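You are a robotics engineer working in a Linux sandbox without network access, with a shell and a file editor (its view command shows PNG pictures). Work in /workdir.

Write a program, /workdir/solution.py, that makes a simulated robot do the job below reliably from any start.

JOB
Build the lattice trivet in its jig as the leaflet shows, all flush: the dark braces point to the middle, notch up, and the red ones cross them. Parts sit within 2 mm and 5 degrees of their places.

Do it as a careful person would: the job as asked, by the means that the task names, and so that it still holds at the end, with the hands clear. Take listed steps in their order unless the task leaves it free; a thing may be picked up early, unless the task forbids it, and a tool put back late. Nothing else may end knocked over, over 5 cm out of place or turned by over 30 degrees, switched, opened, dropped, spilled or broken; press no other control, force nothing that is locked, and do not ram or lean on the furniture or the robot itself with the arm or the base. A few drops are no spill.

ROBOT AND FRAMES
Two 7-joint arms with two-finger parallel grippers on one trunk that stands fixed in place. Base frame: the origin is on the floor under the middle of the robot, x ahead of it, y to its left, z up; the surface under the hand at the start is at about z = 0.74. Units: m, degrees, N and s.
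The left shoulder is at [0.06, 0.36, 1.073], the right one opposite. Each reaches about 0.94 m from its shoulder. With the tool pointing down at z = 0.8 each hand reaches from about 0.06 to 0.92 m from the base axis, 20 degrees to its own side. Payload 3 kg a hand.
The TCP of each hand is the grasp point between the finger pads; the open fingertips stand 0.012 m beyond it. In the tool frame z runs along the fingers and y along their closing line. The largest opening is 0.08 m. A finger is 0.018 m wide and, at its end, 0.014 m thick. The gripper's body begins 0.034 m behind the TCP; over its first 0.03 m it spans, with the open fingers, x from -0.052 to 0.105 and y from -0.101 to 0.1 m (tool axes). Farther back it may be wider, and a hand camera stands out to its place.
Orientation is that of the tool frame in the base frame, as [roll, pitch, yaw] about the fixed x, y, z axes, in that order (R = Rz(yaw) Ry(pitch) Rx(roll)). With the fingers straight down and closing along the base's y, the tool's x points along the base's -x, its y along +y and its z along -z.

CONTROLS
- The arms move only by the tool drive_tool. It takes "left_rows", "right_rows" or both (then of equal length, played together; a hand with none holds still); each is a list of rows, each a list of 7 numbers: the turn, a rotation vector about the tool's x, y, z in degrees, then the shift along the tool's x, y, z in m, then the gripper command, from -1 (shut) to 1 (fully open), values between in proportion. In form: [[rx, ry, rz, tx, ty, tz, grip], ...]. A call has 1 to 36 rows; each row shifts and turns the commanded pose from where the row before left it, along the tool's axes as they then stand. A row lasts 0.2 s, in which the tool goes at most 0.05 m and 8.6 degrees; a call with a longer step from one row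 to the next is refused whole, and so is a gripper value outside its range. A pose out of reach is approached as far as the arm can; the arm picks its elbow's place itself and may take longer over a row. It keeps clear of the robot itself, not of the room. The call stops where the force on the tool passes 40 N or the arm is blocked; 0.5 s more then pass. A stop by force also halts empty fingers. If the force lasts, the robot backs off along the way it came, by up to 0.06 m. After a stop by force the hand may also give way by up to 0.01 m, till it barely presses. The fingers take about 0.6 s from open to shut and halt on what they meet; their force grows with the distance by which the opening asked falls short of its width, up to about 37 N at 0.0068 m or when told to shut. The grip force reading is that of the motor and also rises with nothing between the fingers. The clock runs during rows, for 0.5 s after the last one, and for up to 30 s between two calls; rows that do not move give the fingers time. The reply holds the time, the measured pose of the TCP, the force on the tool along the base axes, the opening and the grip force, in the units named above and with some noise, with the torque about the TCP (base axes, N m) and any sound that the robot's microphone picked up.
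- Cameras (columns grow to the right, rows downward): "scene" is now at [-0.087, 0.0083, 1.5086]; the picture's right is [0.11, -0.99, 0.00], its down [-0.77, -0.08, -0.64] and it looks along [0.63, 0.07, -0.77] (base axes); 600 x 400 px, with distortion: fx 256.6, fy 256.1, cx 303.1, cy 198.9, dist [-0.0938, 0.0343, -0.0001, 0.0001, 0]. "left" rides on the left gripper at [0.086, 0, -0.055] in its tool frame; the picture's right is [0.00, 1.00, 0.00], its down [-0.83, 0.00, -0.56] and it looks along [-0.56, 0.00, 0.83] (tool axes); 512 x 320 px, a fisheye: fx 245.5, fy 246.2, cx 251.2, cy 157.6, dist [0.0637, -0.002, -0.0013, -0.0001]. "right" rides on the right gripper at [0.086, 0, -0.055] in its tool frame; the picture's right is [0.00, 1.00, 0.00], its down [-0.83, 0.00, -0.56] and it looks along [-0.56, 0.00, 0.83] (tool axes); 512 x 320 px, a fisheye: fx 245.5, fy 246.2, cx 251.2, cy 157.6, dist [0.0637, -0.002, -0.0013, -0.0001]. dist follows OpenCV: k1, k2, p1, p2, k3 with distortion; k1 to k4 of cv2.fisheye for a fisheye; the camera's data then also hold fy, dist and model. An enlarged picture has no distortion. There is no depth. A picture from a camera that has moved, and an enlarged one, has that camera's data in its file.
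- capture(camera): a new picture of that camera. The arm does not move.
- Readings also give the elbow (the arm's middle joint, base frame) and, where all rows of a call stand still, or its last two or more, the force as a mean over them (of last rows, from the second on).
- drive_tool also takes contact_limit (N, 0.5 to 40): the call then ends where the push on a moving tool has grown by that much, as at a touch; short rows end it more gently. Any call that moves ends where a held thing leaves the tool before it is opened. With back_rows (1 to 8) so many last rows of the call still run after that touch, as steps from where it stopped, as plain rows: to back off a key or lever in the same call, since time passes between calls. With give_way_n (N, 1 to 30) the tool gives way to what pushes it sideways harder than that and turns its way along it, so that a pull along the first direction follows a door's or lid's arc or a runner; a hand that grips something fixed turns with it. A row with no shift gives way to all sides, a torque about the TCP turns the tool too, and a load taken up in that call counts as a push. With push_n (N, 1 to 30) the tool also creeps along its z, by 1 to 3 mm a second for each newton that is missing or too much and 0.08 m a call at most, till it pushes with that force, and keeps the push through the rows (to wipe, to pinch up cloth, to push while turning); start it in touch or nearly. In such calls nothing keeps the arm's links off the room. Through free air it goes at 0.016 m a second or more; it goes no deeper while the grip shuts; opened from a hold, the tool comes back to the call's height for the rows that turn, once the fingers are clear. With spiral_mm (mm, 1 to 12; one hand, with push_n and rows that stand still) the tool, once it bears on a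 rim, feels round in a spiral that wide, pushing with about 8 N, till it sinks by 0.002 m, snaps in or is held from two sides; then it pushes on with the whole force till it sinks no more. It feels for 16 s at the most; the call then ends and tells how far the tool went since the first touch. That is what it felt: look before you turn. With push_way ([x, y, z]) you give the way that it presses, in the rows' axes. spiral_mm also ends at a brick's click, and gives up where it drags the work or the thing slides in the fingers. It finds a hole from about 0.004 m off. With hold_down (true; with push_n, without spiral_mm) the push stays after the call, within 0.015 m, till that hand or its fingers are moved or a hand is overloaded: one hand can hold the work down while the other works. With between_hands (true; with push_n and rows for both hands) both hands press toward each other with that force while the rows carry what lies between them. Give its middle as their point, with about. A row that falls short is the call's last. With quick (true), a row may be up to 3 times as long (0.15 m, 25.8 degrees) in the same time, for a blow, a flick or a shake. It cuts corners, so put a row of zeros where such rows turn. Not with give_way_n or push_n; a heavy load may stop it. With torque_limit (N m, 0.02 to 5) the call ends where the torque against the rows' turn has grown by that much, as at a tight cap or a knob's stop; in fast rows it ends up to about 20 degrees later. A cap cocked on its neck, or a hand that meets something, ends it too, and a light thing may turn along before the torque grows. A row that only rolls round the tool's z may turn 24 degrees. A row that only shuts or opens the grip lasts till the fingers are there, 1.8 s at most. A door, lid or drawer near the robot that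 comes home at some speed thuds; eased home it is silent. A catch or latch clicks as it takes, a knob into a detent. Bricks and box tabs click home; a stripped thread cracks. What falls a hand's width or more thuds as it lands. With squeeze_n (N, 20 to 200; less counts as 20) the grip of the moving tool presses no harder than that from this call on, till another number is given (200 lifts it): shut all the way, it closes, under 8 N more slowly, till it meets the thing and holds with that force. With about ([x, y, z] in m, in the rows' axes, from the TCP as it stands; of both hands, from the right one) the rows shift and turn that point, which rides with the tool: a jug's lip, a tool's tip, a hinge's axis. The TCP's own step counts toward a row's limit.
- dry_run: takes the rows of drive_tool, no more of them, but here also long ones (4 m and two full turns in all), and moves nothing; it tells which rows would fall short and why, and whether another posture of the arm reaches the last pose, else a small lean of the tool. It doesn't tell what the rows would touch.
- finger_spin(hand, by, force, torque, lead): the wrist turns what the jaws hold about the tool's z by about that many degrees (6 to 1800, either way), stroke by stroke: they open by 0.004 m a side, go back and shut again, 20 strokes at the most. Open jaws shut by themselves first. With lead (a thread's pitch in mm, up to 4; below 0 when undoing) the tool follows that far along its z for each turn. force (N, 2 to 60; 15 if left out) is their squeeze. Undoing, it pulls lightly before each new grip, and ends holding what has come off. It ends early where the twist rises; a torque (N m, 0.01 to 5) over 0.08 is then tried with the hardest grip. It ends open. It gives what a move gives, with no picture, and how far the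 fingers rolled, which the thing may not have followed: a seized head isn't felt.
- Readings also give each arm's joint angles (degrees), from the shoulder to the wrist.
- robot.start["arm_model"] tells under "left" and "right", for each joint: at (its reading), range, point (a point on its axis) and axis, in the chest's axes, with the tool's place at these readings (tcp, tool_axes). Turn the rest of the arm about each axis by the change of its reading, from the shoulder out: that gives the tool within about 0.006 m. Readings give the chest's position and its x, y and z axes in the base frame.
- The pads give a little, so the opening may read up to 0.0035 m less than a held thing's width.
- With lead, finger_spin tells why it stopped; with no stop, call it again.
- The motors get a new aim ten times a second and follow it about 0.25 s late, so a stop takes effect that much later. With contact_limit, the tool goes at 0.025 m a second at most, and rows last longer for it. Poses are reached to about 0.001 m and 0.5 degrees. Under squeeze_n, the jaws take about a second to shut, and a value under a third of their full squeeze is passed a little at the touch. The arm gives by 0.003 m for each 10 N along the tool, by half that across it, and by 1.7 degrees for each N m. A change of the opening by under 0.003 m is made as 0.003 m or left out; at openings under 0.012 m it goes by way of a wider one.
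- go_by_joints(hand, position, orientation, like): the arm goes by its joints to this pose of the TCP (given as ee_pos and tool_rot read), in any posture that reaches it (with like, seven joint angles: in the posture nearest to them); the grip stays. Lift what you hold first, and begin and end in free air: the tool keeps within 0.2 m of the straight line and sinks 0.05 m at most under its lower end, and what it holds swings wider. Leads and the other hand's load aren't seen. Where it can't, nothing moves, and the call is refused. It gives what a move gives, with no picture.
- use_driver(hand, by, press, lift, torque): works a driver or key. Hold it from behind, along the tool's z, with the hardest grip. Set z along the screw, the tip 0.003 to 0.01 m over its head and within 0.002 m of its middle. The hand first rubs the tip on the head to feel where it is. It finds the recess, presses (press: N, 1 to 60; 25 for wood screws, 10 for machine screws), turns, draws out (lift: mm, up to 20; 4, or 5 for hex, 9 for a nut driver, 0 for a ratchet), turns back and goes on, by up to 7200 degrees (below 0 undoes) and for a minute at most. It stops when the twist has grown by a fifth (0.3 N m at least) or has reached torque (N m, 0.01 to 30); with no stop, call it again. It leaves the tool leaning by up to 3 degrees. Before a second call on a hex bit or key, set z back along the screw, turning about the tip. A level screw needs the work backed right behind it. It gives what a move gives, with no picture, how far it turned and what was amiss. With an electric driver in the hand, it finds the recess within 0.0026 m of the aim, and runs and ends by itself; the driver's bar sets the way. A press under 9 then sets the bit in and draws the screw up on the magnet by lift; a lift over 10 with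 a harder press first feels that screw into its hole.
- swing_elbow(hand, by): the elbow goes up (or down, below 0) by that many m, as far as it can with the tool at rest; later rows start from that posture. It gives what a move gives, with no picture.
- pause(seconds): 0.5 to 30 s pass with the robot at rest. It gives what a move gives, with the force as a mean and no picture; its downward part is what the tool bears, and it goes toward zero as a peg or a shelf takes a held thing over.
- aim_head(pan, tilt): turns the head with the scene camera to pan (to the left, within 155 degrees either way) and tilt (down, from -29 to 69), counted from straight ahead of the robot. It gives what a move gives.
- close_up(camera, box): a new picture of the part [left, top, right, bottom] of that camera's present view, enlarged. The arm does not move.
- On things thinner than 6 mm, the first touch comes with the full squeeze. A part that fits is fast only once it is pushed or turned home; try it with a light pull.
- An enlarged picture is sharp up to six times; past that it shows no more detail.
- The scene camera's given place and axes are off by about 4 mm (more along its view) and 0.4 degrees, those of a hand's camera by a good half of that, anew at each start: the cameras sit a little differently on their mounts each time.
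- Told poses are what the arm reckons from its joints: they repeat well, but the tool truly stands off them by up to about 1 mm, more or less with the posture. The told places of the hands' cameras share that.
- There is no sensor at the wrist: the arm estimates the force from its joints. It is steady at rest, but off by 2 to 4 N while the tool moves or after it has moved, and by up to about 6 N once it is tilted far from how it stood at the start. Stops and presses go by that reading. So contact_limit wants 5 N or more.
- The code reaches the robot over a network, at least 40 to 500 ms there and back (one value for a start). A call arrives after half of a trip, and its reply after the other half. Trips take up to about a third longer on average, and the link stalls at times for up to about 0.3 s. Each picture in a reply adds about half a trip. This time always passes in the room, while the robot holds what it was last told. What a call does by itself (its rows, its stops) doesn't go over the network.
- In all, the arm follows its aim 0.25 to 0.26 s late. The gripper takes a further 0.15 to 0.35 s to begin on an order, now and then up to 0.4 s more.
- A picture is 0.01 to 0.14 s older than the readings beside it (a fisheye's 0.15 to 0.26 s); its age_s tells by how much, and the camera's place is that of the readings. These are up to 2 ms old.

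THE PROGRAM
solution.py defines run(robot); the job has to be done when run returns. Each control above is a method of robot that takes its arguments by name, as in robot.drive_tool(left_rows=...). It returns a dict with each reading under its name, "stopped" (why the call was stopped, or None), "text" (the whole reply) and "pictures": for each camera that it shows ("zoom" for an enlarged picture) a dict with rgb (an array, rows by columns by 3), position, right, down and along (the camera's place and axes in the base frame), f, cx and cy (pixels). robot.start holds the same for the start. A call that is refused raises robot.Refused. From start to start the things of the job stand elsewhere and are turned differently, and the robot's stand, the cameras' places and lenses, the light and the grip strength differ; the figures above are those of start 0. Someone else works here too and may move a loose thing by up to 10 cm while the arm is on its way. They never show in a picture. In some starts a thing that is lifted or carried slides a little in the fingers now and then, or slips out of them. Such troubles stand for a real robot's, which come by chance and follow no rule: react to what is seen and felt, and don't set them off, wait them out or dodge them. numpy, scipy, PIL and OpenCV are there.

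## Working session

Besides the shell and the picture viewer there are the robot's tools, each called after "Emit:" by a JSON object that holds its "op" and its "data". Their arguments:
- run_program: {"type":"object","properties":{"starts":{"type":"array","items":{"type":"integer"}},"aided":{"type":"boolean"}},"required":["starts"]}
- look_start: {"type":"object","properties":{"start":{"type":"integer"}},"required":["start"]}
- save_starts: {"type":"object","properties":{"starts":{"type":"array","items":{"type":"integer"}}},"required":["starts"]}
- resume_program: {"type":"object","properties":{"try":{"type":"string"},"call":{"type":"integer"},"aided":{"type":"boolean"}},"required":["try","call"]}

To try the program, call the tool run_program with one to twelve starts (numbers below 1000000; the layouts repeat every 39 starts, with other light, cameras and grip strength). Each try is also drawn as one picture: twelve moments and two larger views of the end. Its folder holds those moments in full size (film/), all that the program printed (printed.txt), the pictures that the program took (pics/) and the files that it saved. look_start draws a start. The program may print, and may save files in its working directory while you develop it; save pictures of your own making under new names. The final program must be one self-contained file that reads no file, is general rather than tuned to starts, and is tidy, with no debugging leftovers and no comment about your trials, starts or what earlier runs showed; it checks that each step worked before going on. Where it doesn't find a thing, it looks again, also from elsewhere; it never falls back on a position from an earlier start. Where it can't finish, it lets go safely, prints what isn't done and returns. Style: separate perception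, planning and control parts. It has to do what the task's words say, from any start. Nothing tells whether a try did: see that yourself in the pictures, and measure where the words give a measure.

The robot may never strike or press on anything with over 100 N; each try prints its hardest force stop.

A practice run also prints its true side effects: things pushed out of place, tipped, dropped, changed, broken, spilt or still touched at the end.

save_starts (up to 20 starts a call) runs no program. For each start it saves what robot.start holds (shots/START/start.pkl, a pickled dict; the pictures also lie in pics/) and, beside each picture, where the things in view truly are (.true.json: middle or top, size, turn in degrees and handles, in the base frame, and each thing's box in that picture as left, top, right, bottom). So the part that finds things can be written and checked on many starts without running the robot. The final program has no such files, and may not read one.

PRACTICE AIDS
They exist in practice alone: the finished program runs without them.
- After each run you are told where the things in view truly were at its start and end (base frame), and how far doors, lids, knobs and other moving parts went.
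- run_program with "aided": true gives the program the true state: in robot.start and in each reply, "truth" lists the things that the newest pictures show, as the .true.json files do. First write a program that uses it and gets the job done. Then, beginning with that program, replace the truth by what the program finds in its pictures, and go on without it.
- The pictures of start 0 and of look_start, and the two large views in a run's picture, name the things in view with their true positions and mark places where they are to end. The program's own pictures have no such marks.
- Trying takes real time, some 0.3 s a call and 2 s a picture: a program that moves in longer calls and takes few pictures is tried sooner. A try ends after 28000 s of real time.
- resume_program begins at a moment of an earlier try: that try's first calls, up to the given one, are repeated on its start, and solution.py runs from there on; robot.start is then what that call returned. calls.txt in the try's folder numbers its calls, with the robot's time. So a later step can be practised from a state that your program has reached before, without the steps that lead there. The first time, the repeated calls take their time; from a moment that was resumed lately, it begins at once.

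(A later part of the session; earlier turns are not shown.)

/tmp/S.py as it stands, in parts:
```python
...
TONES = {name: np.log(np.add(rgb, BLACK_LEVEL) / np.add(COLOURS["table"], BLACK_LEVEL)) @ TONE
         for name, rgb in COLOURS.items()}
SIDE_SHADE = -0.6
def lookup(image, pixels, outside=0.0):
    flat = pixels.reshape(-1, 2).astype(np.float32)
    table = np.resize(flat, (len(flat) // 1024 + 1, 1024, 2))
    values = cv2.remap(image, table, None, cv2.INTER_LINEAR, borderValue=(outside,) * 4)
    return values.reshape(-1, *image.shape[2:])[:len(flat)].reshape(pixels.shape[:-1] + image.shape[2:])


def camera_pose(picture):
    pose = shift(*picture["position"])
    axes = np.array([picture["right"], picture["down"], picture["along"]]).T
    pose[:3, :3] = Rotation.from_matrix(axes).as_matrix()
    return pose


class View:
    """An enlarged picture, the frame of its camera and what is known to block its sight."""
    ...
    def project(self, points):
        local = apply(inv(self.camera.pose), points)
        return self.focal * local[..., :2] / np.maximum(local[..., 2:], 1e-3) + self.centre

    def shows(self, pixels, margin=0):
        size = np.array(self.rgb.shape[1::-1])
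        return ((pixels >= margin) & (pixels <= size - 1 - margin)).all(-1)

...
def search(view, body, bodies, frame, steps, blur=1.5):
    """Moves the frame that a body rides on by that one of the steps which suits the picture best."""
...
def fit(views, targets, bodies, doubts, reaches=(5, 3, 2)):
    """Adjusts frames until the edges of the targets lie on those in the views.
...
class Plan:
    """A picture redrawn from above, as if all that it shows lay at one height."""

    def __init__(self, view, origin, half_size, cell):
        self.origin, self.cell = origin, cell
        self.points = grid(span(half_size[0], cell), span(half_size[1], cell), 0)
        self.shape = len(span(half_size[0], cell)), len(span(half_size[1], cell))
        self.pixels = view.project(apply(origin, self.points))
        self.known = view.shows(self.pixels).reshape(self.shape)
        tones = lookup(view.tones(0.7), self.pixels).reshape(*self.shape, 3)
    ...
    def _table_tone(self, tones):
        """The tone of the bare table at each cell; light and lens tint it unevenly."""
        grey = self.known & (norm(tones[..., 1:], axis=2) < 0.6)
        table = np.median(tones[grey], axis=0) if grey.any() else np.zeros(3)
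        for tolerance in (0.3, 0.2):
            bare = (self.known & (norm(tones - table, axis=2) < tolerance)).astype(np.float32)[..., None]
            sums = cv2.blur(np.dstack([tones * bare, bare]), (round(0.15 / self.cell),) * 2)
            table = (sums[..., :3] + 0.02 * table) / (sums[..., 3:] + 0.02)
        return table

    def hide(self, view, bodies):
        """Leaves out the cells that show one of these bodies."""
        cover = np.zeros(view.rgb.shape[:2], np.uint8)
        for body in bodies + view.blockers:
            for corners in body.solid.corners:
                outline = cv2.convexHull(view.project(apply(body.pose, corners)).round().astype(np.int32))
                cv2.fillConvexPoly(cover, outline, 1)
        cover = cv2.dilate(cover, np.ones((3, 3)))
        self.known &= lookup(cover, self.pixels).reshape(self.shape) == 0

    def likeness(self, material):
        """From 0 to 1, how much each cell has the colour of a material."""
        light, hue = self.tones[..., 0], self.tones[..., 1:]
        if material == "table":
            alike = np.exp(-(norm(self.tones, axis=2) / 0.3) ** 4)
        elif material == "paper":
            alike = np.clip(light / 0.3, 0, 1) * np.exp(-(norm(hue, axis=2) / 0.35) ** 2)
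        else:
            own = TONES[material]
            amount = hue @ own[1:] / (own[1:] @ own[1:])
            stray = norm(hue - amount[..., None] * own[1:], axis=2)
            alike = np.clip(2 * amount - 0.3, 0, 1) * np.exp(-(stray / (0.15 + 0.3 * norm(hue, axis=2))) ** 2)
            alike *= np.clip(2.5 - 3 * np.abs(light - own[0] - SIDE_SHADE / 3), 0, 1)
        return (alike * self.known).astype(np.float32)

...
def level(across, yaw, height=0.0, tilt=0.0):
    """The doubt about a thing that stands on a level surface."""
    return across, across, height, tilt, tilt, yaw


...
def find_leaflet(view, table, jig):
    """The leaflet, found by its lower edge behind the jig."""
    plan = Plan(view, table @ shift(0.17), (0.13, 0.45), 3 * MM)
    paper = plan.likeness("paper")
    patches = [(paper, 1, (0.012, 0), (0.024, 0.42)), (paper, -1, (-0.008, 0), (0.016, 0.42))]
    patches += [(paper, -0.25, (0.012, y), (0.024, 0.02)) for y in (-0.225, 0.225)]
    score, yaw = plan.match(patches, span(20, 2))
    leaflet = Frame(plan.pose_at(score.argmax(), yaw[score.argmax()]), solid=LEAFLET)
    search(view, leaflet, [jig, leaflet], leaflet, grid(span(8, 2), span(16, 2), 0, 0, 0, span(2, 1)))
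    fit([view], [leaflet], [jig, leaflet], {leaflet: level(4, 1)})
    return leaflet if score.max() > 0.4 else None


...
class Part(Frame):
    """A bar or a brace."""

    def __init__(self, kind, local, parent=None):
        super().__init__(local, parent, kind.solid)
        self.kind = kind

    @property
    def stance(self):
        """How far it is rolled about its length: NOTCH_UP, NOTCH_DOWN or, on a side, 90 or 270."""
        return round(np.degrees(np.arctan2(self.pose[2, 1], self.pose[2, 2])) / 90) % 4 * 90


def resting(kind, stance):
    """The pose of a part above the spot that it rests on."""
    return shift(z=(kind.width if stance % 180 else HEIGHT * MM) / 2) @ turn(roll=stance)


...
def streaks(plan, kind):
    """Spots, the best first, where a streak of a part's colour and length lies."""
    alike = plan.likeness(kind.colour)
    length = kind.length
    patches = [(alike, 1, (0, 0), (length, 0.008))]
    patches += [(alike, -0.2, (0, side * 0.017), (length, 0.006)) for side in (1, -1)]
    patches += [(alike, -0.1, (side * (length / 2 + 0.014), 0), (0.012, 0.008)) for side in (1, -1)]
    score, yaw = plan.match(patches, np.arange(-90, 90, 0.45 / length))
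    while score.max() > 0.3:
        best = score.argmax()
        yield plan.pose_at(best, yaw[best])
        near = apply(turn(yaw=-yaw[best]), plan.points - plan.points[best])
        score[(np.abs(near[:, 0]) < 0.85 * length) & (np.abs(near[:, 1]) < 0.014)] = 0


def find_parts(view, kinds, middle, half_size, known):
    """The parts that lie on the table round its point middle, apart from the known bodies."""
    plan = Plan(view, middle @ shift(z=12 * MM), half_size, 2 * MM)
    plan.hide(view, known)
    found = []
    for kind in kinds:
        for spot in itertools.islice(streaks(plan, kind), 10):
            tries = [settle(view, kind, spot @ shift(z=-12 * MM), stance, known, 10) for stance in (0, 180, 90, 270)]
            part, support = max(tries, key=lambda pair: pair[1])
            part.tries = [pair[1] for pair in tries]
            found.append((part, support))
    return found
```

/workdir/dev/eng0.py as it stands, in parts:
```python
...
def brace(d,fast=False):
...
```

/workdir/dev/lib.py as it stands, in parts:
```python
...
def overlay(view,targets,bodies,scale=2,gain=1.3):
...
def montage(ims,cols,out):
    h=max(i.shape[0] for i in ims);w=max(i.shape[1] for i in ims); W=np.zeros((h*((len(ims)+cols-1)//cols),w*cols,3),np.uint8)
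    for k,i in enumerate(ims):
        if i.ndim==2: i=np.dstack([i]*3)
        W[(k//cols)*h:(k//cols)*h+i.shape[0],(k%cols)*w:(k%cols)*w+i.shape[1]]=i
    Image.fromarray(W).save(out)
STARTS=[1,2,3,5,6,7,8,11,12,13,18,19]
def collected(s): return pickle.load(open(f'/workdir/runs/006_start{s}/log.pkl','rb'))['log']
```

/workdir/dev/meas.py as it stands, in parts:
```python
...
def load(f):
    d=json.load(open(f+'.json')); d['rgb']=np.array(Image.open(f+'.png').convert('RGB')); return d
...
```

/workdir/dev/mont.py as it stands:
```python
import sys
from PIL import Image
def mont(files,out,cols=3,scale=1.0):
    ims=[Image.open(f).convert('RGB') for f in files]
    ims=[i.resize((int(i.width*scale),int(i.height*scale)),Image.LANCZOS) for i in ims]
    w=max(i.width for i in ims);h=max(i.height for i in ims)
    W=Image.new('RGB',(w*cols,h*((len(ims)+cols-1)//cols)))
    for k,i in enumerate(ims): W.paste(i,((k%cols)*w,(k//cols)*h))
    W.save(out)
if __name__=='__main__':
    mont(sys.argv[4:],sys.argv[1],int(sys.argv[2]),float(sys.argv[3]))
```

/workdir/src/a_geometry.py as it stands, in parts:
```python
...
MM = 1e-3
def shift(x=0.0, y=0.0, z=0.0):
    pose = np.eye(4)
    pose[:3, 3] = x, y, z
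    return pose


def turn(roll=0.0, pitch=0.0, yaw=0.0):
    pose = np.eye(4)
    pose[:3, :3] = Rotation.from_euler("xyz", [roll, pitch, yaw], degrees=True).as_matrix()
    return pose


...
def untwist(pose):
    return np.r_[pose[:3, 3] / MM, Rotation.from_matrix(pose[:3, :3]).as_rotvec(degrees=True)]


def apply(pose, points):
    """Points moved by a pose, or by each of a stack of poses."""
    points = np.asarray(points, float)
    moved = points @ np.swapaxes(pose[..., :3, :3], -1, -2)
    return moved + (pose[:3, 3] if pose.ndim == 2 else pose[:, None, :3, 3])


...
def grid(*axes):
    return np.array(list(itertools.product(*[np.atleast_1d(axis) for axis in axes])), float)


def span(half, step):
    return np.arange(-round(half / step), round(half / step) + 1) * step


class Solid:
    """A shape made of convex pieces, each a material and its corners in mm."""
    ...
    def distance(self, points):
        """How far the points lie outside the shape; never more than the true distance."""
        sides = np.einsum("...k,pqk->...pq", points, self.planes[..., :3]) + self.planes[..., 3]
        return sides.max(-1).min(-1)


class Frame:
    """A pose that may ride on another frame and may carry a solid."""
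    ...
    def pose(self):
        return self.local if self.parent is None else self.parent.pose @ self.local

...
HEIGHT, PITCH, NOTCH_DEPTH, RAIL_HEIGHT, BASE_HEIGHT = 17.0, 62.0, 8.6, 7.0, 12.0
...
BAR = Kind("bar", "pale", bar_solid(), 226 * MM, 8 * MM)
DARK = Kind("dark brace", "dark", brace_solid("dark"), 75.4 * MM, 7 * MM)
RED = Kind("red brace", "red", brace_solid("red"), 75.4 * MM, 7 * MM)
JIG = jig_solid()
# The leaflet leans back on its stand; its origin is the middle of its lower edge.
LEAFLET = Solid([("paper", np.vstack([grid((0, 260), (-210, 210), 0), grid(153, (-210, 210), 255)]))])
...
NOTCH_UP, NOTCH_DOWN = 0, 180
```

View /tmp/a.png

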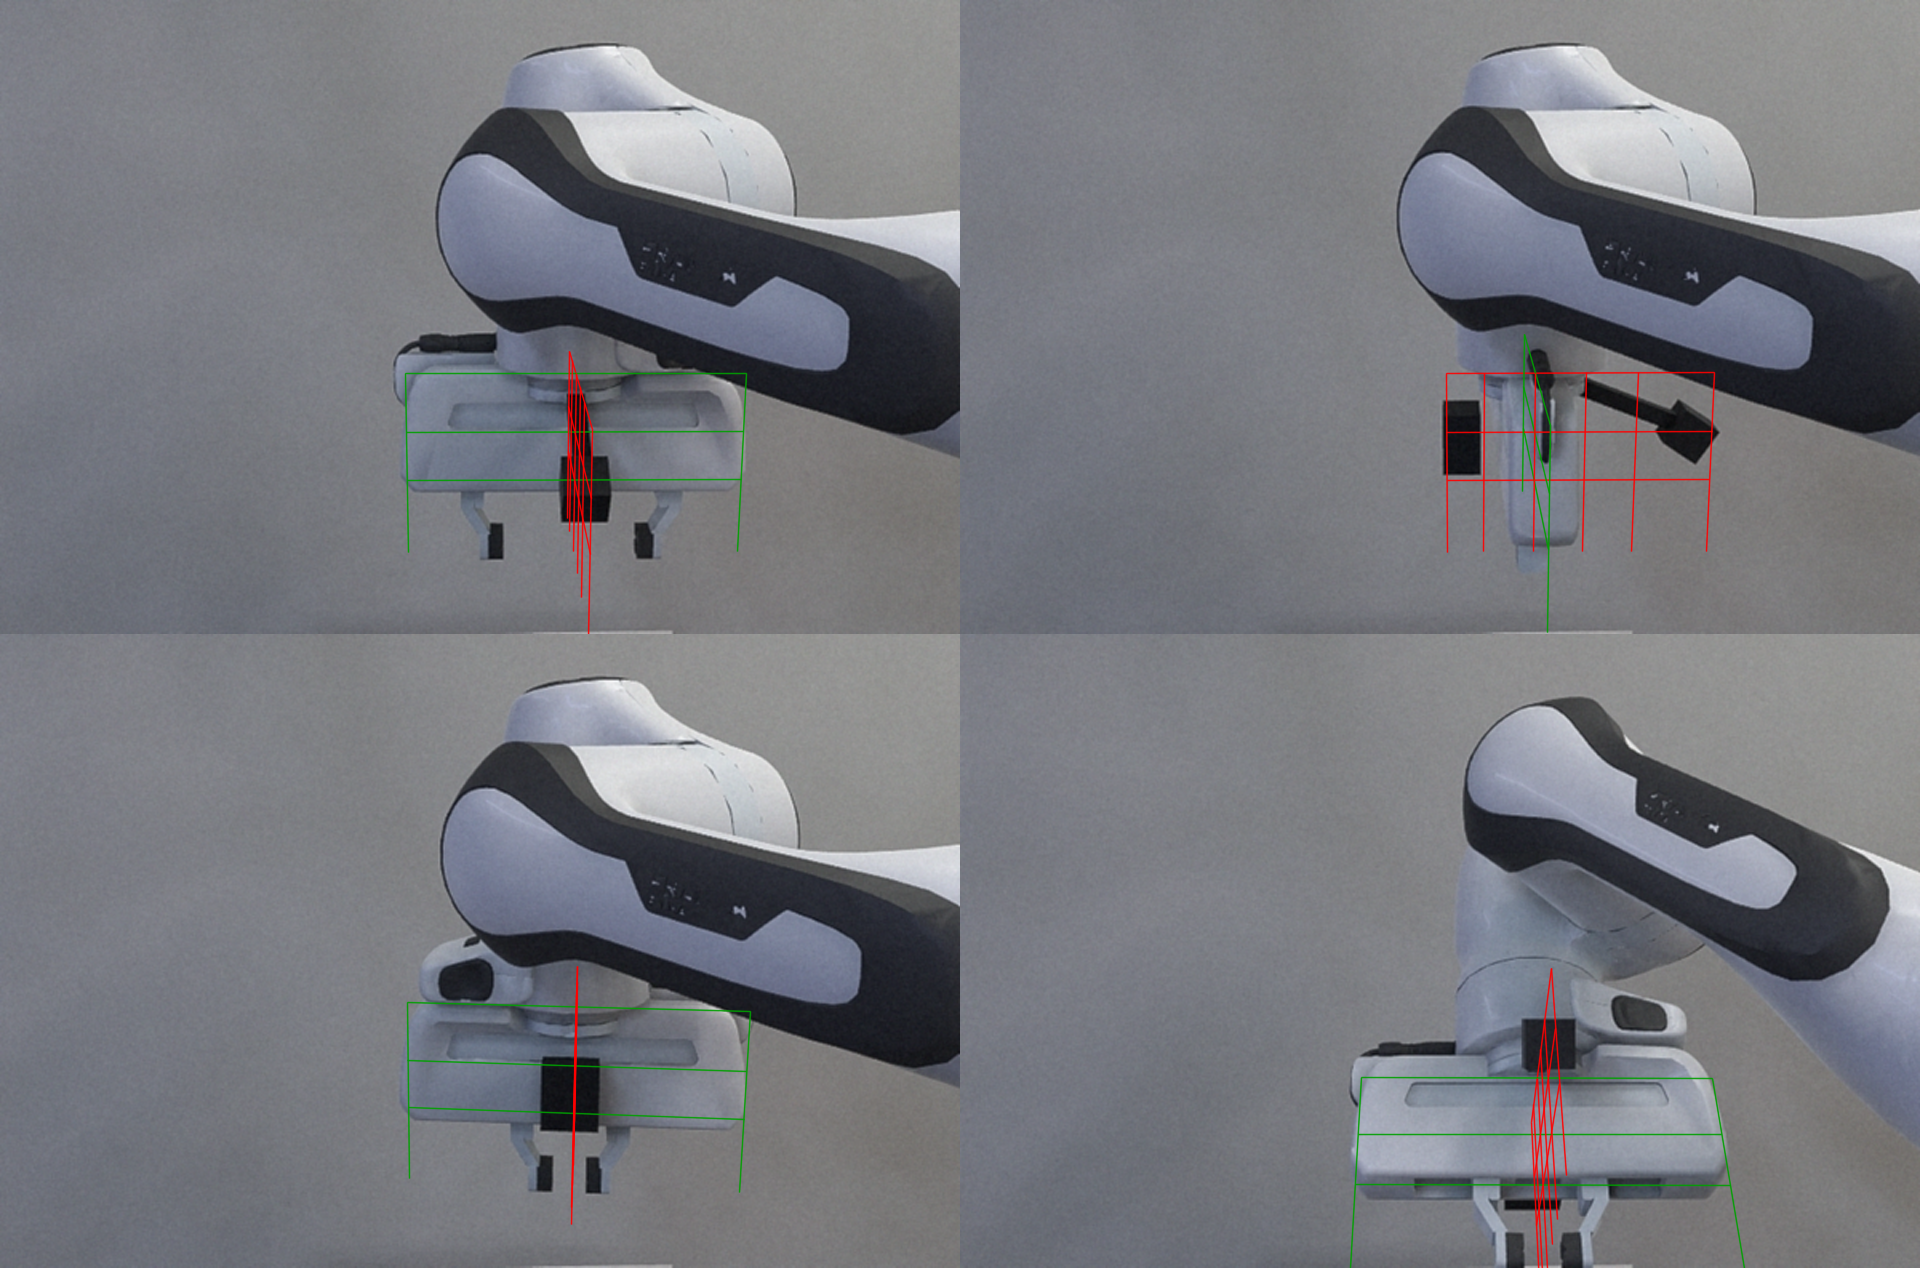

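```bash
cd /workdir && python3 dev/mont.py /tmp/a.png 1 2 runs/007_start1/pics/021_right.png; ls runs/007_start1/film; cat runs/007_start1/calls.txt | tail -5
```

```text
00_0s.png
01_8s.png
02_8s.png
03_16s.png
04_16s.png
05_24s.png
06_24s.png
07_30s.png
08_30s.png
09_37s.png
10_37s.png
11_37s.png
12 27.3 s close_up
13 30.3 s drive_tool
14 34.6 s drive_tool
15 36.9 s drive_tool
16 37.1 s capture
```

View /tmp/a.png

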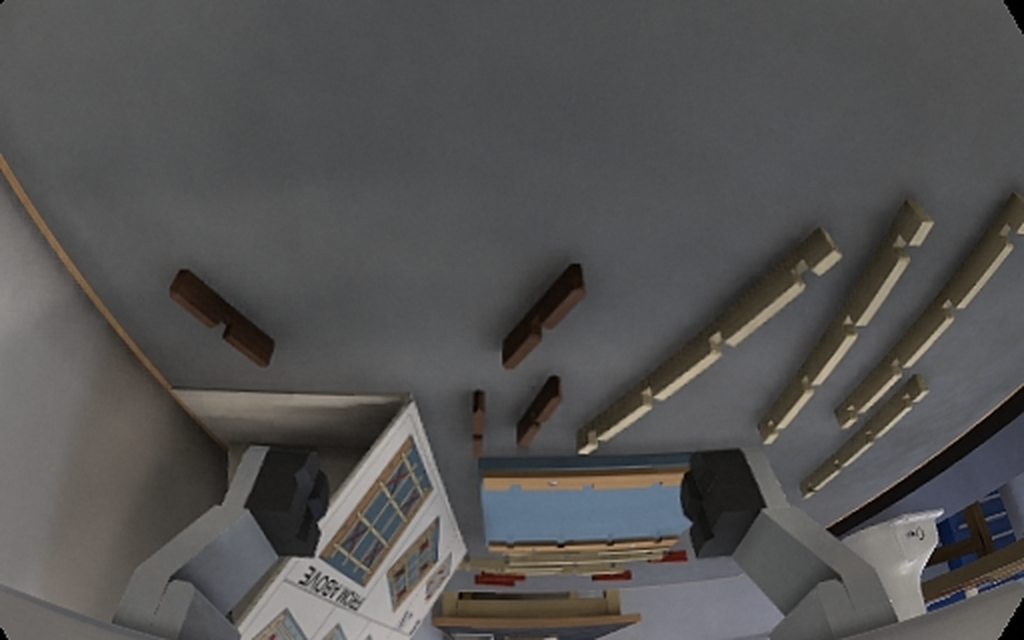

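```bash
cd /workdir && python3 - <<'E'
import pickle,numpy as np
np.set_printoptions(precision=5,suppress=True,linewidth=200)
for s in (0,1,7):
    d=pickle.load(open(f'shots/{s}/start.pkl','rb'))
    if s==0: print(d.keys()); print(d['arm_model'])
    for h in('left','right'):
        p=d['pictures'][h]; print({k:v for k,v in p.items() if k!='rgb'},d[h+'_ee_pos'],d[h+'_tool_rot'],d['arm_model'][h]['tool_axes'],d['arm_model'][h]['tcp'])
    print(d['pictures']['scene']['f'],d['chest position'])
E
python3 - <<'E'
import pickle,glob
print([ (round(pickle.load(open(f'/workdir/shots/{s}/start.pkl','rb'))['pictures']['scene']['f']),round(pickle.load(open(f'/workdir/shots/{s}/start.pkl','rb'))['pictures']['left']['f'])) for s in range(20)])
import numpy as np
for s in range(20):
    d=pickle.load(open(f'/workdir/shots/{s}/start.pkl','rb')); print(s,d['left_ee_pos'],d['left_tool_rot'],d['right_ee_pos'],d['right_tool_rot'],d['chest position'])
E
```

```text
dict_keys(['stopped', 'text', 'clock', 'left_ee_pos', 'left_tool_rot', 'left_wrist_force', 'left_wrist_torque', 'left_grip_width', 'left_gripper_force', 'left_joint angles', 'left_elbow', 'right_ee_pos', 'right_tool_rot', 'right_wrist_force', 'right_wrist_torque', 'right_grip_width', 'right_gripper_force', 'right_joint angles', 'right_elbow', 'chest position', 'chest axes', 'head pan, tilt', 'pictures', 'arm_model'])
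{'left': {'at': [-6.74, -15.71, 1.99, 149.97, 0.79, 45.66, -5.25], 'range': [[-164.0, 164.0], [-99.0, 99.0], [-164.0, 164.0], [6.0, 174.0], [-164.0, 164.0], [-33.0, 179.0], [-209.0, 119.0]], 'point': [[0.06, 0.36, 0.0], [0.06, 0.36, 0.0], [-0.025, 0.3499, 0.3042], [0.0542, 0.3564, 0.3265], [0.3854, 0.3864, 0.1176], [0.3854, 0.3864, 0.1176], [0.4732, 0.3946, 0.0107]], 'axis': [[0.0, 0.0, -1.0], [-0.1174, 0.9931, 0.0], [0.2689, 0.0318, -0.9626], [-0.0843, 0.9964, 0.0094], [-0.7131, -0.0669, 0.6979], [-0.0939, 0.9956, -0.0005], [-0.0014, 0.0004, 1.0]], 'slides': [False, False, False, False, False, False, False], 'tcp': [0.4733, 0.3946, -0.0893], 'tool_axes': [[-1.0, -0.0024, -0.0014], [-0.0024, 1.0, -0.0004], [0.0014, -0.0004, -1.0]]}, 'right': {'at': [30.26, -2.03, 4.37, 130.78, 0.21, 51.23, 34.49], 'range': [[-164.0, 164.0], [-99.0, 99.0], [-164.0, 164.0], [6.0, 174.0], [-164.0, 164.0], [-33.0, 179.0], [-209.0, 119.0]], 'point': [[0.06, -0.36, 0.0], [0.06, -0.36, 0.0], [0.0503, -0.3657, 0.3158], [0.1181, -0.3188, 0.3187], [0.4073, -0.1196, 0.1427], [0.4073, -0.1196, 0.1427], [0.4798, -0.0697, 0.0357]], 'axis': [[0.0, 0.0, 1.0], [-0.504, 0.8637, 0.0], [-0.0307, -0.0179, 0.9994], [-0.5684, 0.8228, -0.0027], [0.6426, 0.4419, -0.6259], [-0.5665, 0.8241, 0.0001], [0.0002, 0.0003, -1.0]], 'slides': [False, False, False, False, False, False, False], 'tcp': [0.4799, -0.0697, -0.0643], 'tool_axes': [[-1.0, -0.0002, -0.0002], [-0.0002, 1.0, 0.0002], [0.0002, 0.0003, -1.0]]}}
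{'position': array([0.3873, 0.3936, 1.0373]), 'right': array([-0.0024,  1.    , -0.    ]), 'down': array([0.8261, 0.002 , 0.5635]), 'along': array([ 0.5635,  0.0013, -0.8261]), 'f': 245.5, 'cx': 251.2, 'cy': 157.6, 'fy': 246.2, 'dist': array([ 0.0637, -0.002 , -0.0013, -0.0001]), 'model': 'fisheye', 'age_s': 0.179} [0.4733, 0.3947, 0.9837] [180.0, 0.1, -179.9] [[-1.0, -0.0024, -0.0014], [-0.0024, 1.0, -0.0004], [0.0014, -0.0004, -1.0]] [0.4733, 0.3946, -0.0893]
{'position': array([ 0.3942, -0.0689,  1.0626]), 'right': array([0.0001, 1.    , 0.0003]), 'down': array([ 0.8268, -0.0003,  0.5625]), 'along': array([ 0.5625,  0.0002, -0.8268]), 'f': 245.5, 'cx': 251.2, 'cy': 157.6, 'fy': 246.2, 'dist': array([ 0.0637, -0.002 , -0.0013, -0.0001]), 'model': 'fisheye', 'age_s': 0.231} [0.4799, -0.0698, 1.0086] [180.0, 0.0, 180.0] [[-1.0, -0.0002, -0.0002], [-0.0002, 1.0, 0.0002], [0.0002, 0.0003, -1.0]] [0.4799, -0.0697, -0.0643]
256.6 [0.0001, 0.0, 1.0729]
{'position': array([0.4234, 0.3221, 1.0566]), 'right': array([ 0.0015,  1.    , -0.0006]), 'down': array([ 0.8267, -0.0009,  0.5626]), 'along': array([ 0.5626, -0.0013, -0.8267]), 'f': 245.5, 'cx': 251.2, 'cy': 157.6, 'fy': 246.2, 'dist': array([ 0.0637, -0.002 , -0.0013, -0.0001]), 'model': 'fisheye', 'age_s': 0.223} [0.5096, 0.3227, 1.0029] [180.0, 0.1, 179.9] [[-1.0, 0.0012, -0.0013], [0.0012, 1.0, -0.0003], [0.0013, -0.0003, -1.0]] [0.5096, 0.3226, -0.07]
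{'position': array([ 0.4285, -0.1864,  1.0705]), 'right': array([-0.0006,  1.    , -0.    ]), 'down': array([0.8274, 0.0004, 0.5615]), 'along': array([ 0.5615,  0.0004, -0.8274]), 'f': 245.5, 'cx': 251.2, 'cy': 157.6, 'fy': 246.2, 'dist': array([ 0.0637, -0.002 , -0.0013, -0.0001]), 'model': 'fisheye', 'age_s': 0.24} [0.5137, -0.187, 1.0163] [-180.0, 0.0, -179.9] [[-1.0, -0.0011, 0.0], [-0.0011, 1.0, -0.0001], [0.0, -0.0001, -1.0]] [0.5139, -0.1869, -0.0567]
319.4 [0.0001, 0.0001, 1.073]
{'position': array([0.5225, 0.2516, 1.088 ]), 'right': array([0.0004, 1.    , 0.0002]), 'down': array([ 0.827 , -0.0003,  0.5621]), 'along': array([ 0.5621, -0.0001, -0.827 ]), 'f': 245.5, 'cx': 251.2, 'cy': 157.6, 'fy': 246.2, 'dist': array([ 0.0637, -0.002 , -0.0013, -0.0001]), 'model': 'fisheye', 'age_s': 0.204} [0.6087, 0.251, 1.0343] [180.0, 0.0, -180.0] [[-1.0, 0.0, 0.0002], [0.0, 1.0, 0.0001], [-0.0002, 0.0001, -1.0]] [0.6086, 0.2511, -0.0388]
{'position': array([ 0.4788, -0.2412,  1.0726]), 'right': array([-0.0013,  1.    , -0.0002]), 'down': array([0.8277, 0.0011, 0.5612]), 'along': array([ 0.5612,  0.0005, -0.8277]), 'f': 245.5, 'cx': 251.2, 'cy': 157.6, 'fy': 246.2, 'dist': array([ 0.0637, -0.002 , -0.0013, -0.0001]), 'model': 'fisheye', 'age_s': 0.194} [0.564, -0.2408, 1.0181] [180.0, -0.1, -179.9] [[-1.0, -0.0015, 0.0013], [-0.0015, 1.0, -0.0005], [-0.0013, -0.0005, -1.0]] [0.5639, -0.2408, -0.0549]
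302.5 [0.0, 0.0, 1.0731]
[(257, 246), (319, 246), (300, 246), (271, 246), (326, 246), (302, 246), (289, 246), (302, 246), (250, 246), (311, 246), (274, 246), (290, 246), (248, 246), (342, 246), (246, 246), (299, 246), (271, 246), (326, 246), (288, 246), (267, 246)]
0 [0.4733, 0.3947, 0.9837] [180.0, 0.1, -179.9] [0.4799, -0.0698, 1.0086] [180.0, 0.0, 180.0] [0.0001, 0.0, 1.0729]
1 [0.5096, 0.3227, 1.0029] [180.0, 0.1, 179.9] [0.5137, -0.187, 1.0163] [-180.0, 0.0, -179.9] [0.0001, 0.0001, 1.073]
2 [0.6027, 0.2777, 0.9892] [180.0, 0.0, -180.0] [0.5641, -0.2447, 1.0294] [180.0, 0.0, 180.0] [0.0, 0.0, 1.0728]
3 [0.5369, 0.2397, 1.0219] [180.0, -0.1, -180.0] [0.5865, -0.3371, 1.0503] [180.0, -0.1, 180.0] [0.0001, 0.0001, 1.0732]
4 [0.4863, 0.2353, 1.0714] [179.8, 0.0, 179.8] [0.5599, -0.2744, 1.0514] [-180.0, 0.0, -180.0] [-0.0001, -0.0001, 1.073]
5 [0.5824, 0.3829, 1.0804] [-180.0, 0.0, 180.0] [0.6426, -0.2533, 1.0284] [-180.0, 0.0, -180.0] [0.0001, -0.0001, 1.0733]
6 [0.5158, 0.2348, 1.0122] [-180.0, -0.1, 179.9] [0.4799, -0.1975, 1.0632] [-179.9, 0.1, -179.8] [-0.0001, 0.0, 1.0731]
7 [0.6087, 0.251, 1.0343] [180.0, 0.0, -180.0] [0.564, -0.2408, 1.0181] [180.0, -0.1, -179.9] [0.0, 0.0, 1.0731]
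8 [0.4376, 0.2756, 1.0307] [-180.0, 0.0, 179.9] [0.5232, -0.088, 1.0397] [180.0, 0.0, -179.9] [0.0, 0.0, 1.073]
9 [0.5271, 0.2268, 1.0709] [-180.0, 0.0, -180.0] [0.5448, -0.1577, 1.0194] [-180.0, 0.0, 180.0] [-0.0001, 0.0, 1.073]
10 [0.5369, 0.3134, 1.074] [-180.0, 0.0, 180.0] [0.6517, -0.2148, 0.9919] [180.0, 0.0, 180.0] [0.0001, 0.0001, 1.0731]
11 [0.5127, 0.4497, 1.031] [180.0, -0.1, 179.7] [0.6233, -0.1394, 1.0752] [-180.0, 0.0, 179.9] [0.0001, -0.0001, 1.0729]
12 [0.4784, 0.1858, 1.0588] [-180.0, 0.0, 180.0] [0.3468, -0.6655, 0.9795] [179.9, -0.1, 180.0] [0.0001, 0.0003, 1.0729]
13 [0.6043, 0.3425, 0.9964] [180.0, 0.0, -180.0] [0.5026, -0.1395, 0.9928] [180.0, 0.0, -180.0] [0.0, -0.0, 1.0729]
14 [0.4554, 0.2416, 0.9869] [-180.0, 0.1, -180.0] [0.5999, -0.1427, 1.0869] [179.9, 0.0, 180.0] [-0.0, 0.0001, 1.0728]
15 [0.6229, 0.3114, 0.9996] [-180.0, 0.0, 180.0] [0.5631, -0.1859, 1.0526] [179.9, 0.2, -179.8] [-0.0001, 0.0002, 1.0729]
16 [0.6363, 0.242, 1.0492] [-180.0, 0.1, 180.0] [0.501, -0.2361, 1.034] [180.0, 0.0, 180.0] [-0.0001, 0.0, 1.0728]
17 [0.5209, 0.3149, 1.0404] [-180.0, 0.0, 180.0] [0.6257, -0.1513, 1.0155] [179.9, 0.0, 179.8] [0.0002, 0.0002, 1.073]
18 [0.498, 0.3266, 1.0511] [-179.9, 0.0, -179.9] [0.6461, -0.1532, 1.0794] [-180.0, 0.0, 180.0] [-0.0001, 0.0, 1.0732]
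19 [0.5468, 0.343, 1.0287] [180.0, 0.0, -180.0] [0.6653, -0.1611, 1.0195] [180.0, 0.0, 180.0] [-0.0, 0.0001, 1.073]
```

```bash
cd /workdir && python3 - <<'E'
p='/workdir/src/a_geometry.py'; s=open(p).read()
a=s.index('# The leaflet leans back'); b=s.index('WALL =')
s=s[:a]+'''# The leaflet is a board that leans back over a flat foot; its origin is the middle of its lower edge.
LEAFLET = Solid([("paper", np.vstack([grid((0, 3), (-210, 210), 0), grid((153, 156), (-210, 210), 255)])),
                 (None, grid((3, 195), (-210, 210), (0, 2)))])
'''+s[b:]
open(p,'w').write(s)
E
cat > src/c_finding.py <<'E'


# ------------------------------------------------------------------------------------------------
# Perception: finding things on the table
# ------------------------------------------------------------------------------------------------

class Overhead:
    """A picture redrawn from above, as if all that it shows lay at one height."""

    def __init__(self, view, origin, half_size, cell):
        self.view, self.origin, self.cell = view, origin, cell
        self.points = grid(span(half_size[0], cell), span(half_size[1], cell), 0)
        self.shape = len(span(half_size[0], cell)), len(span(half_size[1], cell))
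        self.pixels = view.project(apply(origin, self.points))
        self.known = view.shows(self.pixels).reshape(self.shape)
        tones = lookup(view.tones(0.7), self.pixels).reshape(*self.shape, 3)
        self.tones = tones - self._table_tone(tones)

    def _table_tone(self, tones):
        """The tone of the bare table at each cell; light and lens tint it unevenly."""
        grey = self.known & (norm(tones[..., 1:], axis=2) < 0.6)
        table = np.median(tones[grey], axis=0) if grey.any() else np.zeros(3)
        for tolerance in (0.3, 0.2):
            bare = (self.known & (norm(tones - table, axis=2) < tolerance)).astype(np.float32)[..., None]
            sums = cv2.blur(np.dstack([tones * bare, bare]), (round(0.15 / self.cell),) * 2)
            table = (sums[..., :3] + 0.02 * table) / (sums[..., 3:] + 0.02)
        return table

    def hide(self, bodies):
        """Leaves out the cells that show one of these bodies."""
        cover = np.zeros(self.view.rgb.shape[:2], np.uint8)
        for body in bodies:
            for corners in body.solid.corners:
                outline = cv2.convexHull(self.view.project(apply(body.pose, corners)).round().astype(np.int32))
                cv2.fillConvexPoly(cover, outline, 1)
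        self.known &= lookup(cv2.dilate(cover, np.ones((3, 3))), self.pixels).reshape(self.shape) == 0

    def likeness(self, material):
        """From 0 to 1, how much each cell has the colour of a material."""
        light, hue = self.tones[..., 0], self.tones[..., 1:]
        if material == "paper":
            alike = np.clip(light / 0.3, 0, 1) * np.exp(-(norm(hue, axis=2) / 0.35) ** 2)
        else:
            own = TONES[material]
            amount = hue @ own[1:] / (own[1:] @ own[1:])
            stray = norm(hue - amount[..., None] * own[1:], axis=2)
            alike = np.clip(2 * amount - 0.3, 0, 1) * np.exp(-(stray / (0.15 + 0.3 * norm(hue, axis=2))) ** 2)
            alike *= np.clip(2.5 - 3 * np.abs(light - own[0] - SIDE_SHADE / 3), 0, 1)
        return (alike * self.known).astype(np.float32)

    def match(self, patches, yaws):
        """The best score and yaw at each cell for a pattern of (material, weight, middle, size) patches."""
        layers = {material: self.likeness(material) for material in {patch[0] for patch in patches}}
        steps = span(max(norm(np.abs(middle) + np.divide(size, 2)) for _, _, middle, size in patches), self.cell)
        offsets = grid(steps, steps, 0)
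        best, best_yaw = np.full(self.shape, -np.inf), np.zeros(self.shape)
        for yaw in yaws:
            local, kernels = apply(turn(yaw=-yaw), offsets)[:, :2], dict.fromkeys(layers, 0)
            for material, weight, middle, size in patches:
                inside = np.clip((np.divide(size, 2) - np.abs(local - middle)) / self.cell + 0.5, 0, 1).prod(1)
                kernels[material] += weight * inside.reshape(len(steps), -1) / inside.sum()
            score = sum(cv2.filter2D(layers[material], -1, kernel, borderType=cv2.BORDER_CONSTANT)
                        for material, kernel in kernels.items())
            best_yaw[score > best] = yaw
            best = np.maximum(best, score)
        return best.ravel(), best_yaw.ravel()

    def pose_at(self, index, yaw):
        return self.origin @ shift(*self.points[index]) @ turn(yaw=yaw)


def stitch(pictures):
    """One picture out of enlarged tiles that a camera took without moving."""
    focal = np.mean([picture["f"] for picture in pictures])
    corners = np.vstack([(np.array([(0, 0), picture["rgb"].shape[1::-1]]) - [picture["cx"], picture["cy"]])
                         * focal / picture["f"] for picture in pictures])
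    centre, size = -corners.min(0), np.ptp(corners, axis=0).astype(int)
    total = np.zeros((size[1], size[0], 4), np.float32)
    for picture in pictures:
        rows, columns = picture["rgb"].shape[:2]
        feather = np.outer(np.bartlett(rows), np.bartlett(columns))[..., None] ** 2
        zoom = focal / picture["f"]
        warp = np.c_[np.eye(2) * zoom, centre - zoom * np.array([picture["cx"], picture["cy"]])]
        total += cv2.warpAffine(np.dstack([picture["rgb"] * feather, feather]), warp, tuple(size))
    rgb = np.where(total[..., 3:] > 0, total[..., :3] / np.maximum(total[..., 3:], 1e-20), 90)
    return dict(pictures[0], rgb=rgb, f=focal, cx=centre[0], cy=centre[1])


def level(across, yaw, height=0.0, tilt=0.0):
    """The doubt about a thing that stands on a level surface."""
    return across, across, height, tilt, tilt, yaw


def find_jig(view, table_height):
    overhead = Overhead(view, shift(0.65, 0, table_height + BASE_HEIGHT * MM), (0.35, 0.5), 4 * MM)
    patches = [("blue", 0.5, (0, 0), (0.24, 0.2))] + [("rail", 0.25, (0, y), (0.24, 0.024)) for y in (-0.116, 0.116)]
    score, yaw = overhead.match(patches, span(90, 3))
    jig = Frame(overhead.pose_at(score.argmax(), yaw[score.argmax()]), solid=JIG)
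    search(view, jig, [jig], jig, grid(span(8, 2), span(8, 2), 0, 0, 0, span(3, 1)), blur=3)
    support, = fit([view], [jig], [jig], {jig: level(5, 2, height=3)}, reaches=(8, 5, 3))
    return jig if score.max() > 0.5 and support > 0.4 else None


def find_table_edge(view, table, yaw):
    """How far from its origin, in that direction, the wooden band round the table lies."""
    overhead = Overhead(view, table @ turn(yaw=yaw) @ shift(0.5), (0.3, 0.45), 3 * MM)
    warmth = overhead.tones[..., 1:] @ TONES["rail"][1:] * overhead.known
    ridge = np.median(warmth - ndimage.median_filter(warmth, (13, 1)), axis=1)
    return 0.5 + span(0.3, overhead.cell)[(ridge > 0.6 * ridge.max()).argmax()]


def find_leaflet(view, table, jig):
    """The leaflet, found by its lower edge behind the jig."""
    overhead = Overhead(view, table @ shift(0.17), (0.13, 0.45), 3 * MM)
    patches = [("paper", 1, (0.012, 0), (0.024, 0.42)), ("paper", -1, (-0.008, 0), (0.016, 0.42))]
    patches += [("paper", -0.25, (0.012, y), (0.024, 0.02)) for y in (-0.225, 0.225)]
    score, yaw = overhead.match(patches, span(20, 2))
    leaflet = Frame(overhead.pose_at(score.argmax(), yaw[score.argmax()]), solid=LEAFLET)
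    search(view, leaflet, [jig, leaflet], leaflet, grid(span(8, 1), span(16, 1), 0, 0, 0, span(2, 0.5)))
    fit([view], [leaflet], [jig, leaflet], {leaflet: level(4, 1)})
    return leaflet if score.max() > 0.4 else None


class Part(Frame):
    """A bar or a brace."""

    def __init__(self, kind, local, parent=None):
        super().__init__(local, parent, kind.solid)
        self.kind = kind

    @property
    def stance(self):
        """How far it is rolled about its length: NOTCH_UP, NOTCH_DOWN or, on a side, 90 or 270."""
        return round(np.degrees(np.arctan2(self.pose[2, 1], self.pose[2, 2])) / 90) % 4 * 90

    @property
    def spot(self):
        """The level frame under its middle, on what it rests on."""
        return self.pose @ inv(resting(self.kind, self.stance))


def standing_height(kind, stance):
    return kind.width if stance % 180 else HEIGHT * MM


def resting(kind, stance):
    """The pose of a part above the spot that it rests on."""
    return shift(z=standing_height(kind, stance) / 2) @ turn(roll=stance)


def settle(view, kind, spot, others, slack):
    """The part, in the stance that suits the picture best, within slack mm of a spot; and its support."""
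    tries = []
    swing = np.degrees(slack * MM / kind.length)
    steps = grid(span(slack, slack / 6), span(slack, slack / 8), 0, 0, 0, span(swing, swing / 4))
    blur = max(1.5, round(slack * MM / 12 * view.focal / norm(spot[:3, 3] - view.camera.pose[:3, 3])))
    for stance in (NOTCH_UP, NOTCH_DOWN, 90, 270):
        foot = Frame(spot)
        part = Part(kind, resting(kind, stance), foot)
        search(view, part, others + [part], foot, steps, blur)
        support, = fit([view], [part], others + [part], {foot: level(2, 2, height=0.5)}, reaches=(2 * blur, 2))
        tries.append((Part(kind, part.pose), support))
    return max(tries, key=lambda pair: pair[1])


def streaks(overhead, kind):
    """Spots, the best first, where a streak of a part's colour and length lies."""
    colour, length = kind.colour, kind.length
    patches = [(colour, 1, (0, 0), (length, 0.008))]
    patches += [(colour, -0.2, (0, side * 0.017), (length, 0.006)) for side in (1, -1)]
    patches += [(colour, -0.1, (side * (length / 2 + 0.014), 0), (0.012, 0.008)) for side in (1, -1)]
    score, yaw = overhead.match(patches, np.arange(-90, 90, 0.45 / length))
    while score.max() > 0.25:
        best = score.argmax()
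        yield overhead.pose_at(best, yaw[best])
        near = apply(turn(yaw=-yaw[best]), overhead.points - overhead.points[best])
        score[(np.abs(near[:, 0]) < 0.85 * length) & (np.abs(near[:, 1]) < 0.014)] = 0


def find_parts(view, middle, half_size, known):
    """The parts that lie on the table round its point middle, apart from the known bodies."""
    rise = shift(z=12 * MM)
    overhead = Overhead(view, middle @ rise, half_size, 2 * MM)
    overhead.hide(known + view.blockers)
    found = []
    for kind in (RED, BAR, DARK):
        for spot in itertools.islice(streaks(overhead, kind), 16):
            part, support = settle(view, kind, spot @ inv(rise), known + found, 10)
            if support > 0.55 and not any(overlap(part, other) for other in found):
                part.support = support
                found.append(part)
        overhead.hide(found)
    return found


def overlap(part, other):
    spine = grid(span(part.kind.length / 2 - 3 * MM, 3 * MM), 0, 0)
    return (other.solid.distance(apply(inv(other.pose) @ part.pose, spine)) < 0).sum() > 2
E
cat > /tmp/t3.py <<'E'
import sys; sys.path.insert(0,'/workdir/dev')
from lib import *
ims=[]
for s in STARTS:
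    L=collected(s); cam=Frame(camera_pose(L[1]['pic'])); v=View(stitch([L[k]['pic'] for k in(2,3,4)]),cam); t=time.time()
    jig=find_jig(v,.74)
    table=jig.pose@shift(z=-.012); vw=View(L[1]['pic'],cam)
    E=[find_table_edge(vw,table,y) for y in(0,90,180,270)]
    lf=find_leaflet(v,table,jig)
    F=find_parts(v,table@shift((E[0]-E[2])/2,(E[1]-E[3])/2),((E[0]+E[2])/2-.012,(E[1]+E[3])/2-.015),[jig,lf])
    print(s,np.round(E,3),untwist(inv(table)@lf.pose)[[0,1,5]],round(jig.pose[2,3],4),len(F),' '.join(f'{p.kind.name[0]}{p.stance//90}:{p.support:.2f}' for p in F),round(time.time()-t,1))
    ims.append(overlay(v,F+[lf],F+[jig,lf],scale=1))
    pickle.dump((jig.pose,lf.pose,E,[(p.kind.name,p.pose) for p in F]),open(f'/workdir/dev/layout{s}.pkl','wb'))
montage(ims[:6],2,'/tmp/a.png');montage(ims[6:],2,'/tmp/b.png')
E
python3 /tmp/t3.py
```

```text
1 [0.356 0.596 0.431 0.608] [162.456 -20.69    1.561] 0.7494 20 r2:0.94 r2:0.93 r2:0.91 r2:0.94 b2:0.79 b2:0.83 b0:0.89 b0:0.85 b2:0.84 b0:0.84 b2:0.89 b0:0.88 b0:0.65 b0:0.94 b2:0.70 b2:0.62 d0:0.86 d0:0.94 d0:0.92 d0:0.93 6.1
2 [0.365 0.602 0.431 0.602] [156.24   95.5     2.249] 0.7544 18 r2:0.97 r2:0.97 r2:0.96 r2:0.96 b2:0.77 b0:0.86 b2:0.74 b2:0.82 b2:0.81 b0:0.85 b0:0.86 b0:0.89 b2:0.67 b2:0.68 d0:0.93 d0:0.93 d2:0.99 d2:0.99 5.8
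3 [0.356 0.599 0.431 0.605] [168.537 -76.719  -0.179] 0.7489 18 r2:0.97 r2:0.97 r2:0.97 r2:0.97 b2:0.76 b2:0.94 b2:0.82 b2:0.84 b0:0.85 b0:0.89 b0:0.91 b0:0.90 b0:0.71 b2:0.67 d0:0.97 d0:0.96 d0:0.90 d0:0.96 5.9
5 [0.356 0.602 0.434 0.605] [152.641  51.441   2.038] 0.7583 17 r2:0.97 r2:0.97 r2:0.97 r2:0.97 b2:0.81 b2:0.87 b0:0.93 b2:0.85 b2:0.96 b0:0.92 b2:0.96 b0:0.90 b2:0.73 d0:0.95 d0:0.97 d0:0.97 d2:0.98 5.8
6 [0.356 0.599 0.437 0.605] [164.207 -74.876   0.474] 0.7545 18 r2:0.95 r2:0.96 r2:0.97 r2:0.95 b2:0.83 b2:0.86 b2:0.73 b2:0.93 b0:0.89 b0:0.90 b0:0.89 b0:0.91 b2:0.69 b2:0.65 d0:0.94 d0:0.94 d0:0.94 d0:0.91 5.9
7 [0.359 0.596 0.437 0.608] [169.217 -18.364   1.763] 0.7455 18 r2:0.92 r2:0.97 r2:0.95 r2:0.96 b2:0.77 b0:0.88 b0:0.88 b2:0.82 b2:0.92 b2:0.84 b0:0.93 b0:0.91 b2:0.58 b2:0.71 d0:0.92 d0:0.97 d0:0.98 d0:0.97 6.0
8 [0.356 0.218 0.431 0.605] [160.876   9.797   0.802] 0.7519 9 b2:0.80 b0:0.87 b0:0.91 b0:0.86 b0:0.90 d0:0.94 d0:0.96 d0:0.89 d0:0.93 4.8
11 [0.356 0.224 0.431 0.602] [162.961  83.514   0.284] 0.754 10 b2:0.72 b0:0.82 b0:0.84 b0:0.91 b0:0.87 b2:0.83 d0:0.89 d0:0.92 d0:0.87 d0:0.92 4.8
12 [0.356 0.596 0.434 0.605] [161.031  62.616  -0.379] 0.7538 18 r2:0.97 r2:0.96 r2:0.95 r2:0.95 b2:0.78 b2:0.93 b2:0.85 b2:0.79 b0:0.90 b0:0.90 b0:0.90 b0:0.91 b0:0.61 b2:0.70 d0:0.97 d0:0.97 d0:0.96 d0:0.95 6.0
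13 [0.359 0.599 0.431 0.605] [159.688 -42.064   0.489] 0.7534 18 r2:0.97 r2:0.98 r2:0.98 r2:0.97 b2:0.71 b2:0.78 b2:0.70 b2:0.77 b0:0.92 b0:0.86 b0:0.90 b0:0.90 b0:0.69 b2:0.66 d0:0.97 d0:0.95 d0:0.97 d0:0.96 6.4
18 [0.356 0.599 0.431 0.605] [162.563  27.081   2.444] 0.7484 18 r2:0.98 r2:0.98 r2:0.97 r2:0.97 b2:0.82 b2:0.80 b2:0.81 b2:0.83 b0:0.92 b0:0.85 b0:0.83 b0:0.88 b2:0.59 b2:0.63 d0:0.96 d0:0.96 d0:0.97 d0:0.97 6.2
19 [0.353 0.596 0.434 0.605] [166.01   12.016  -1.351] 0.7425 17 r2:0.96 r2:0.97 r2:0.98 r2:0.97 b2:0.68 b2:0.68 b0:0.84 b0:0.68 b0:0.82 b0:0.88 b2:0.82 b0:0.84 b2:0.66 d0:0.97 d0:0.96 d0:0.98 d0:0.95 6.1
```

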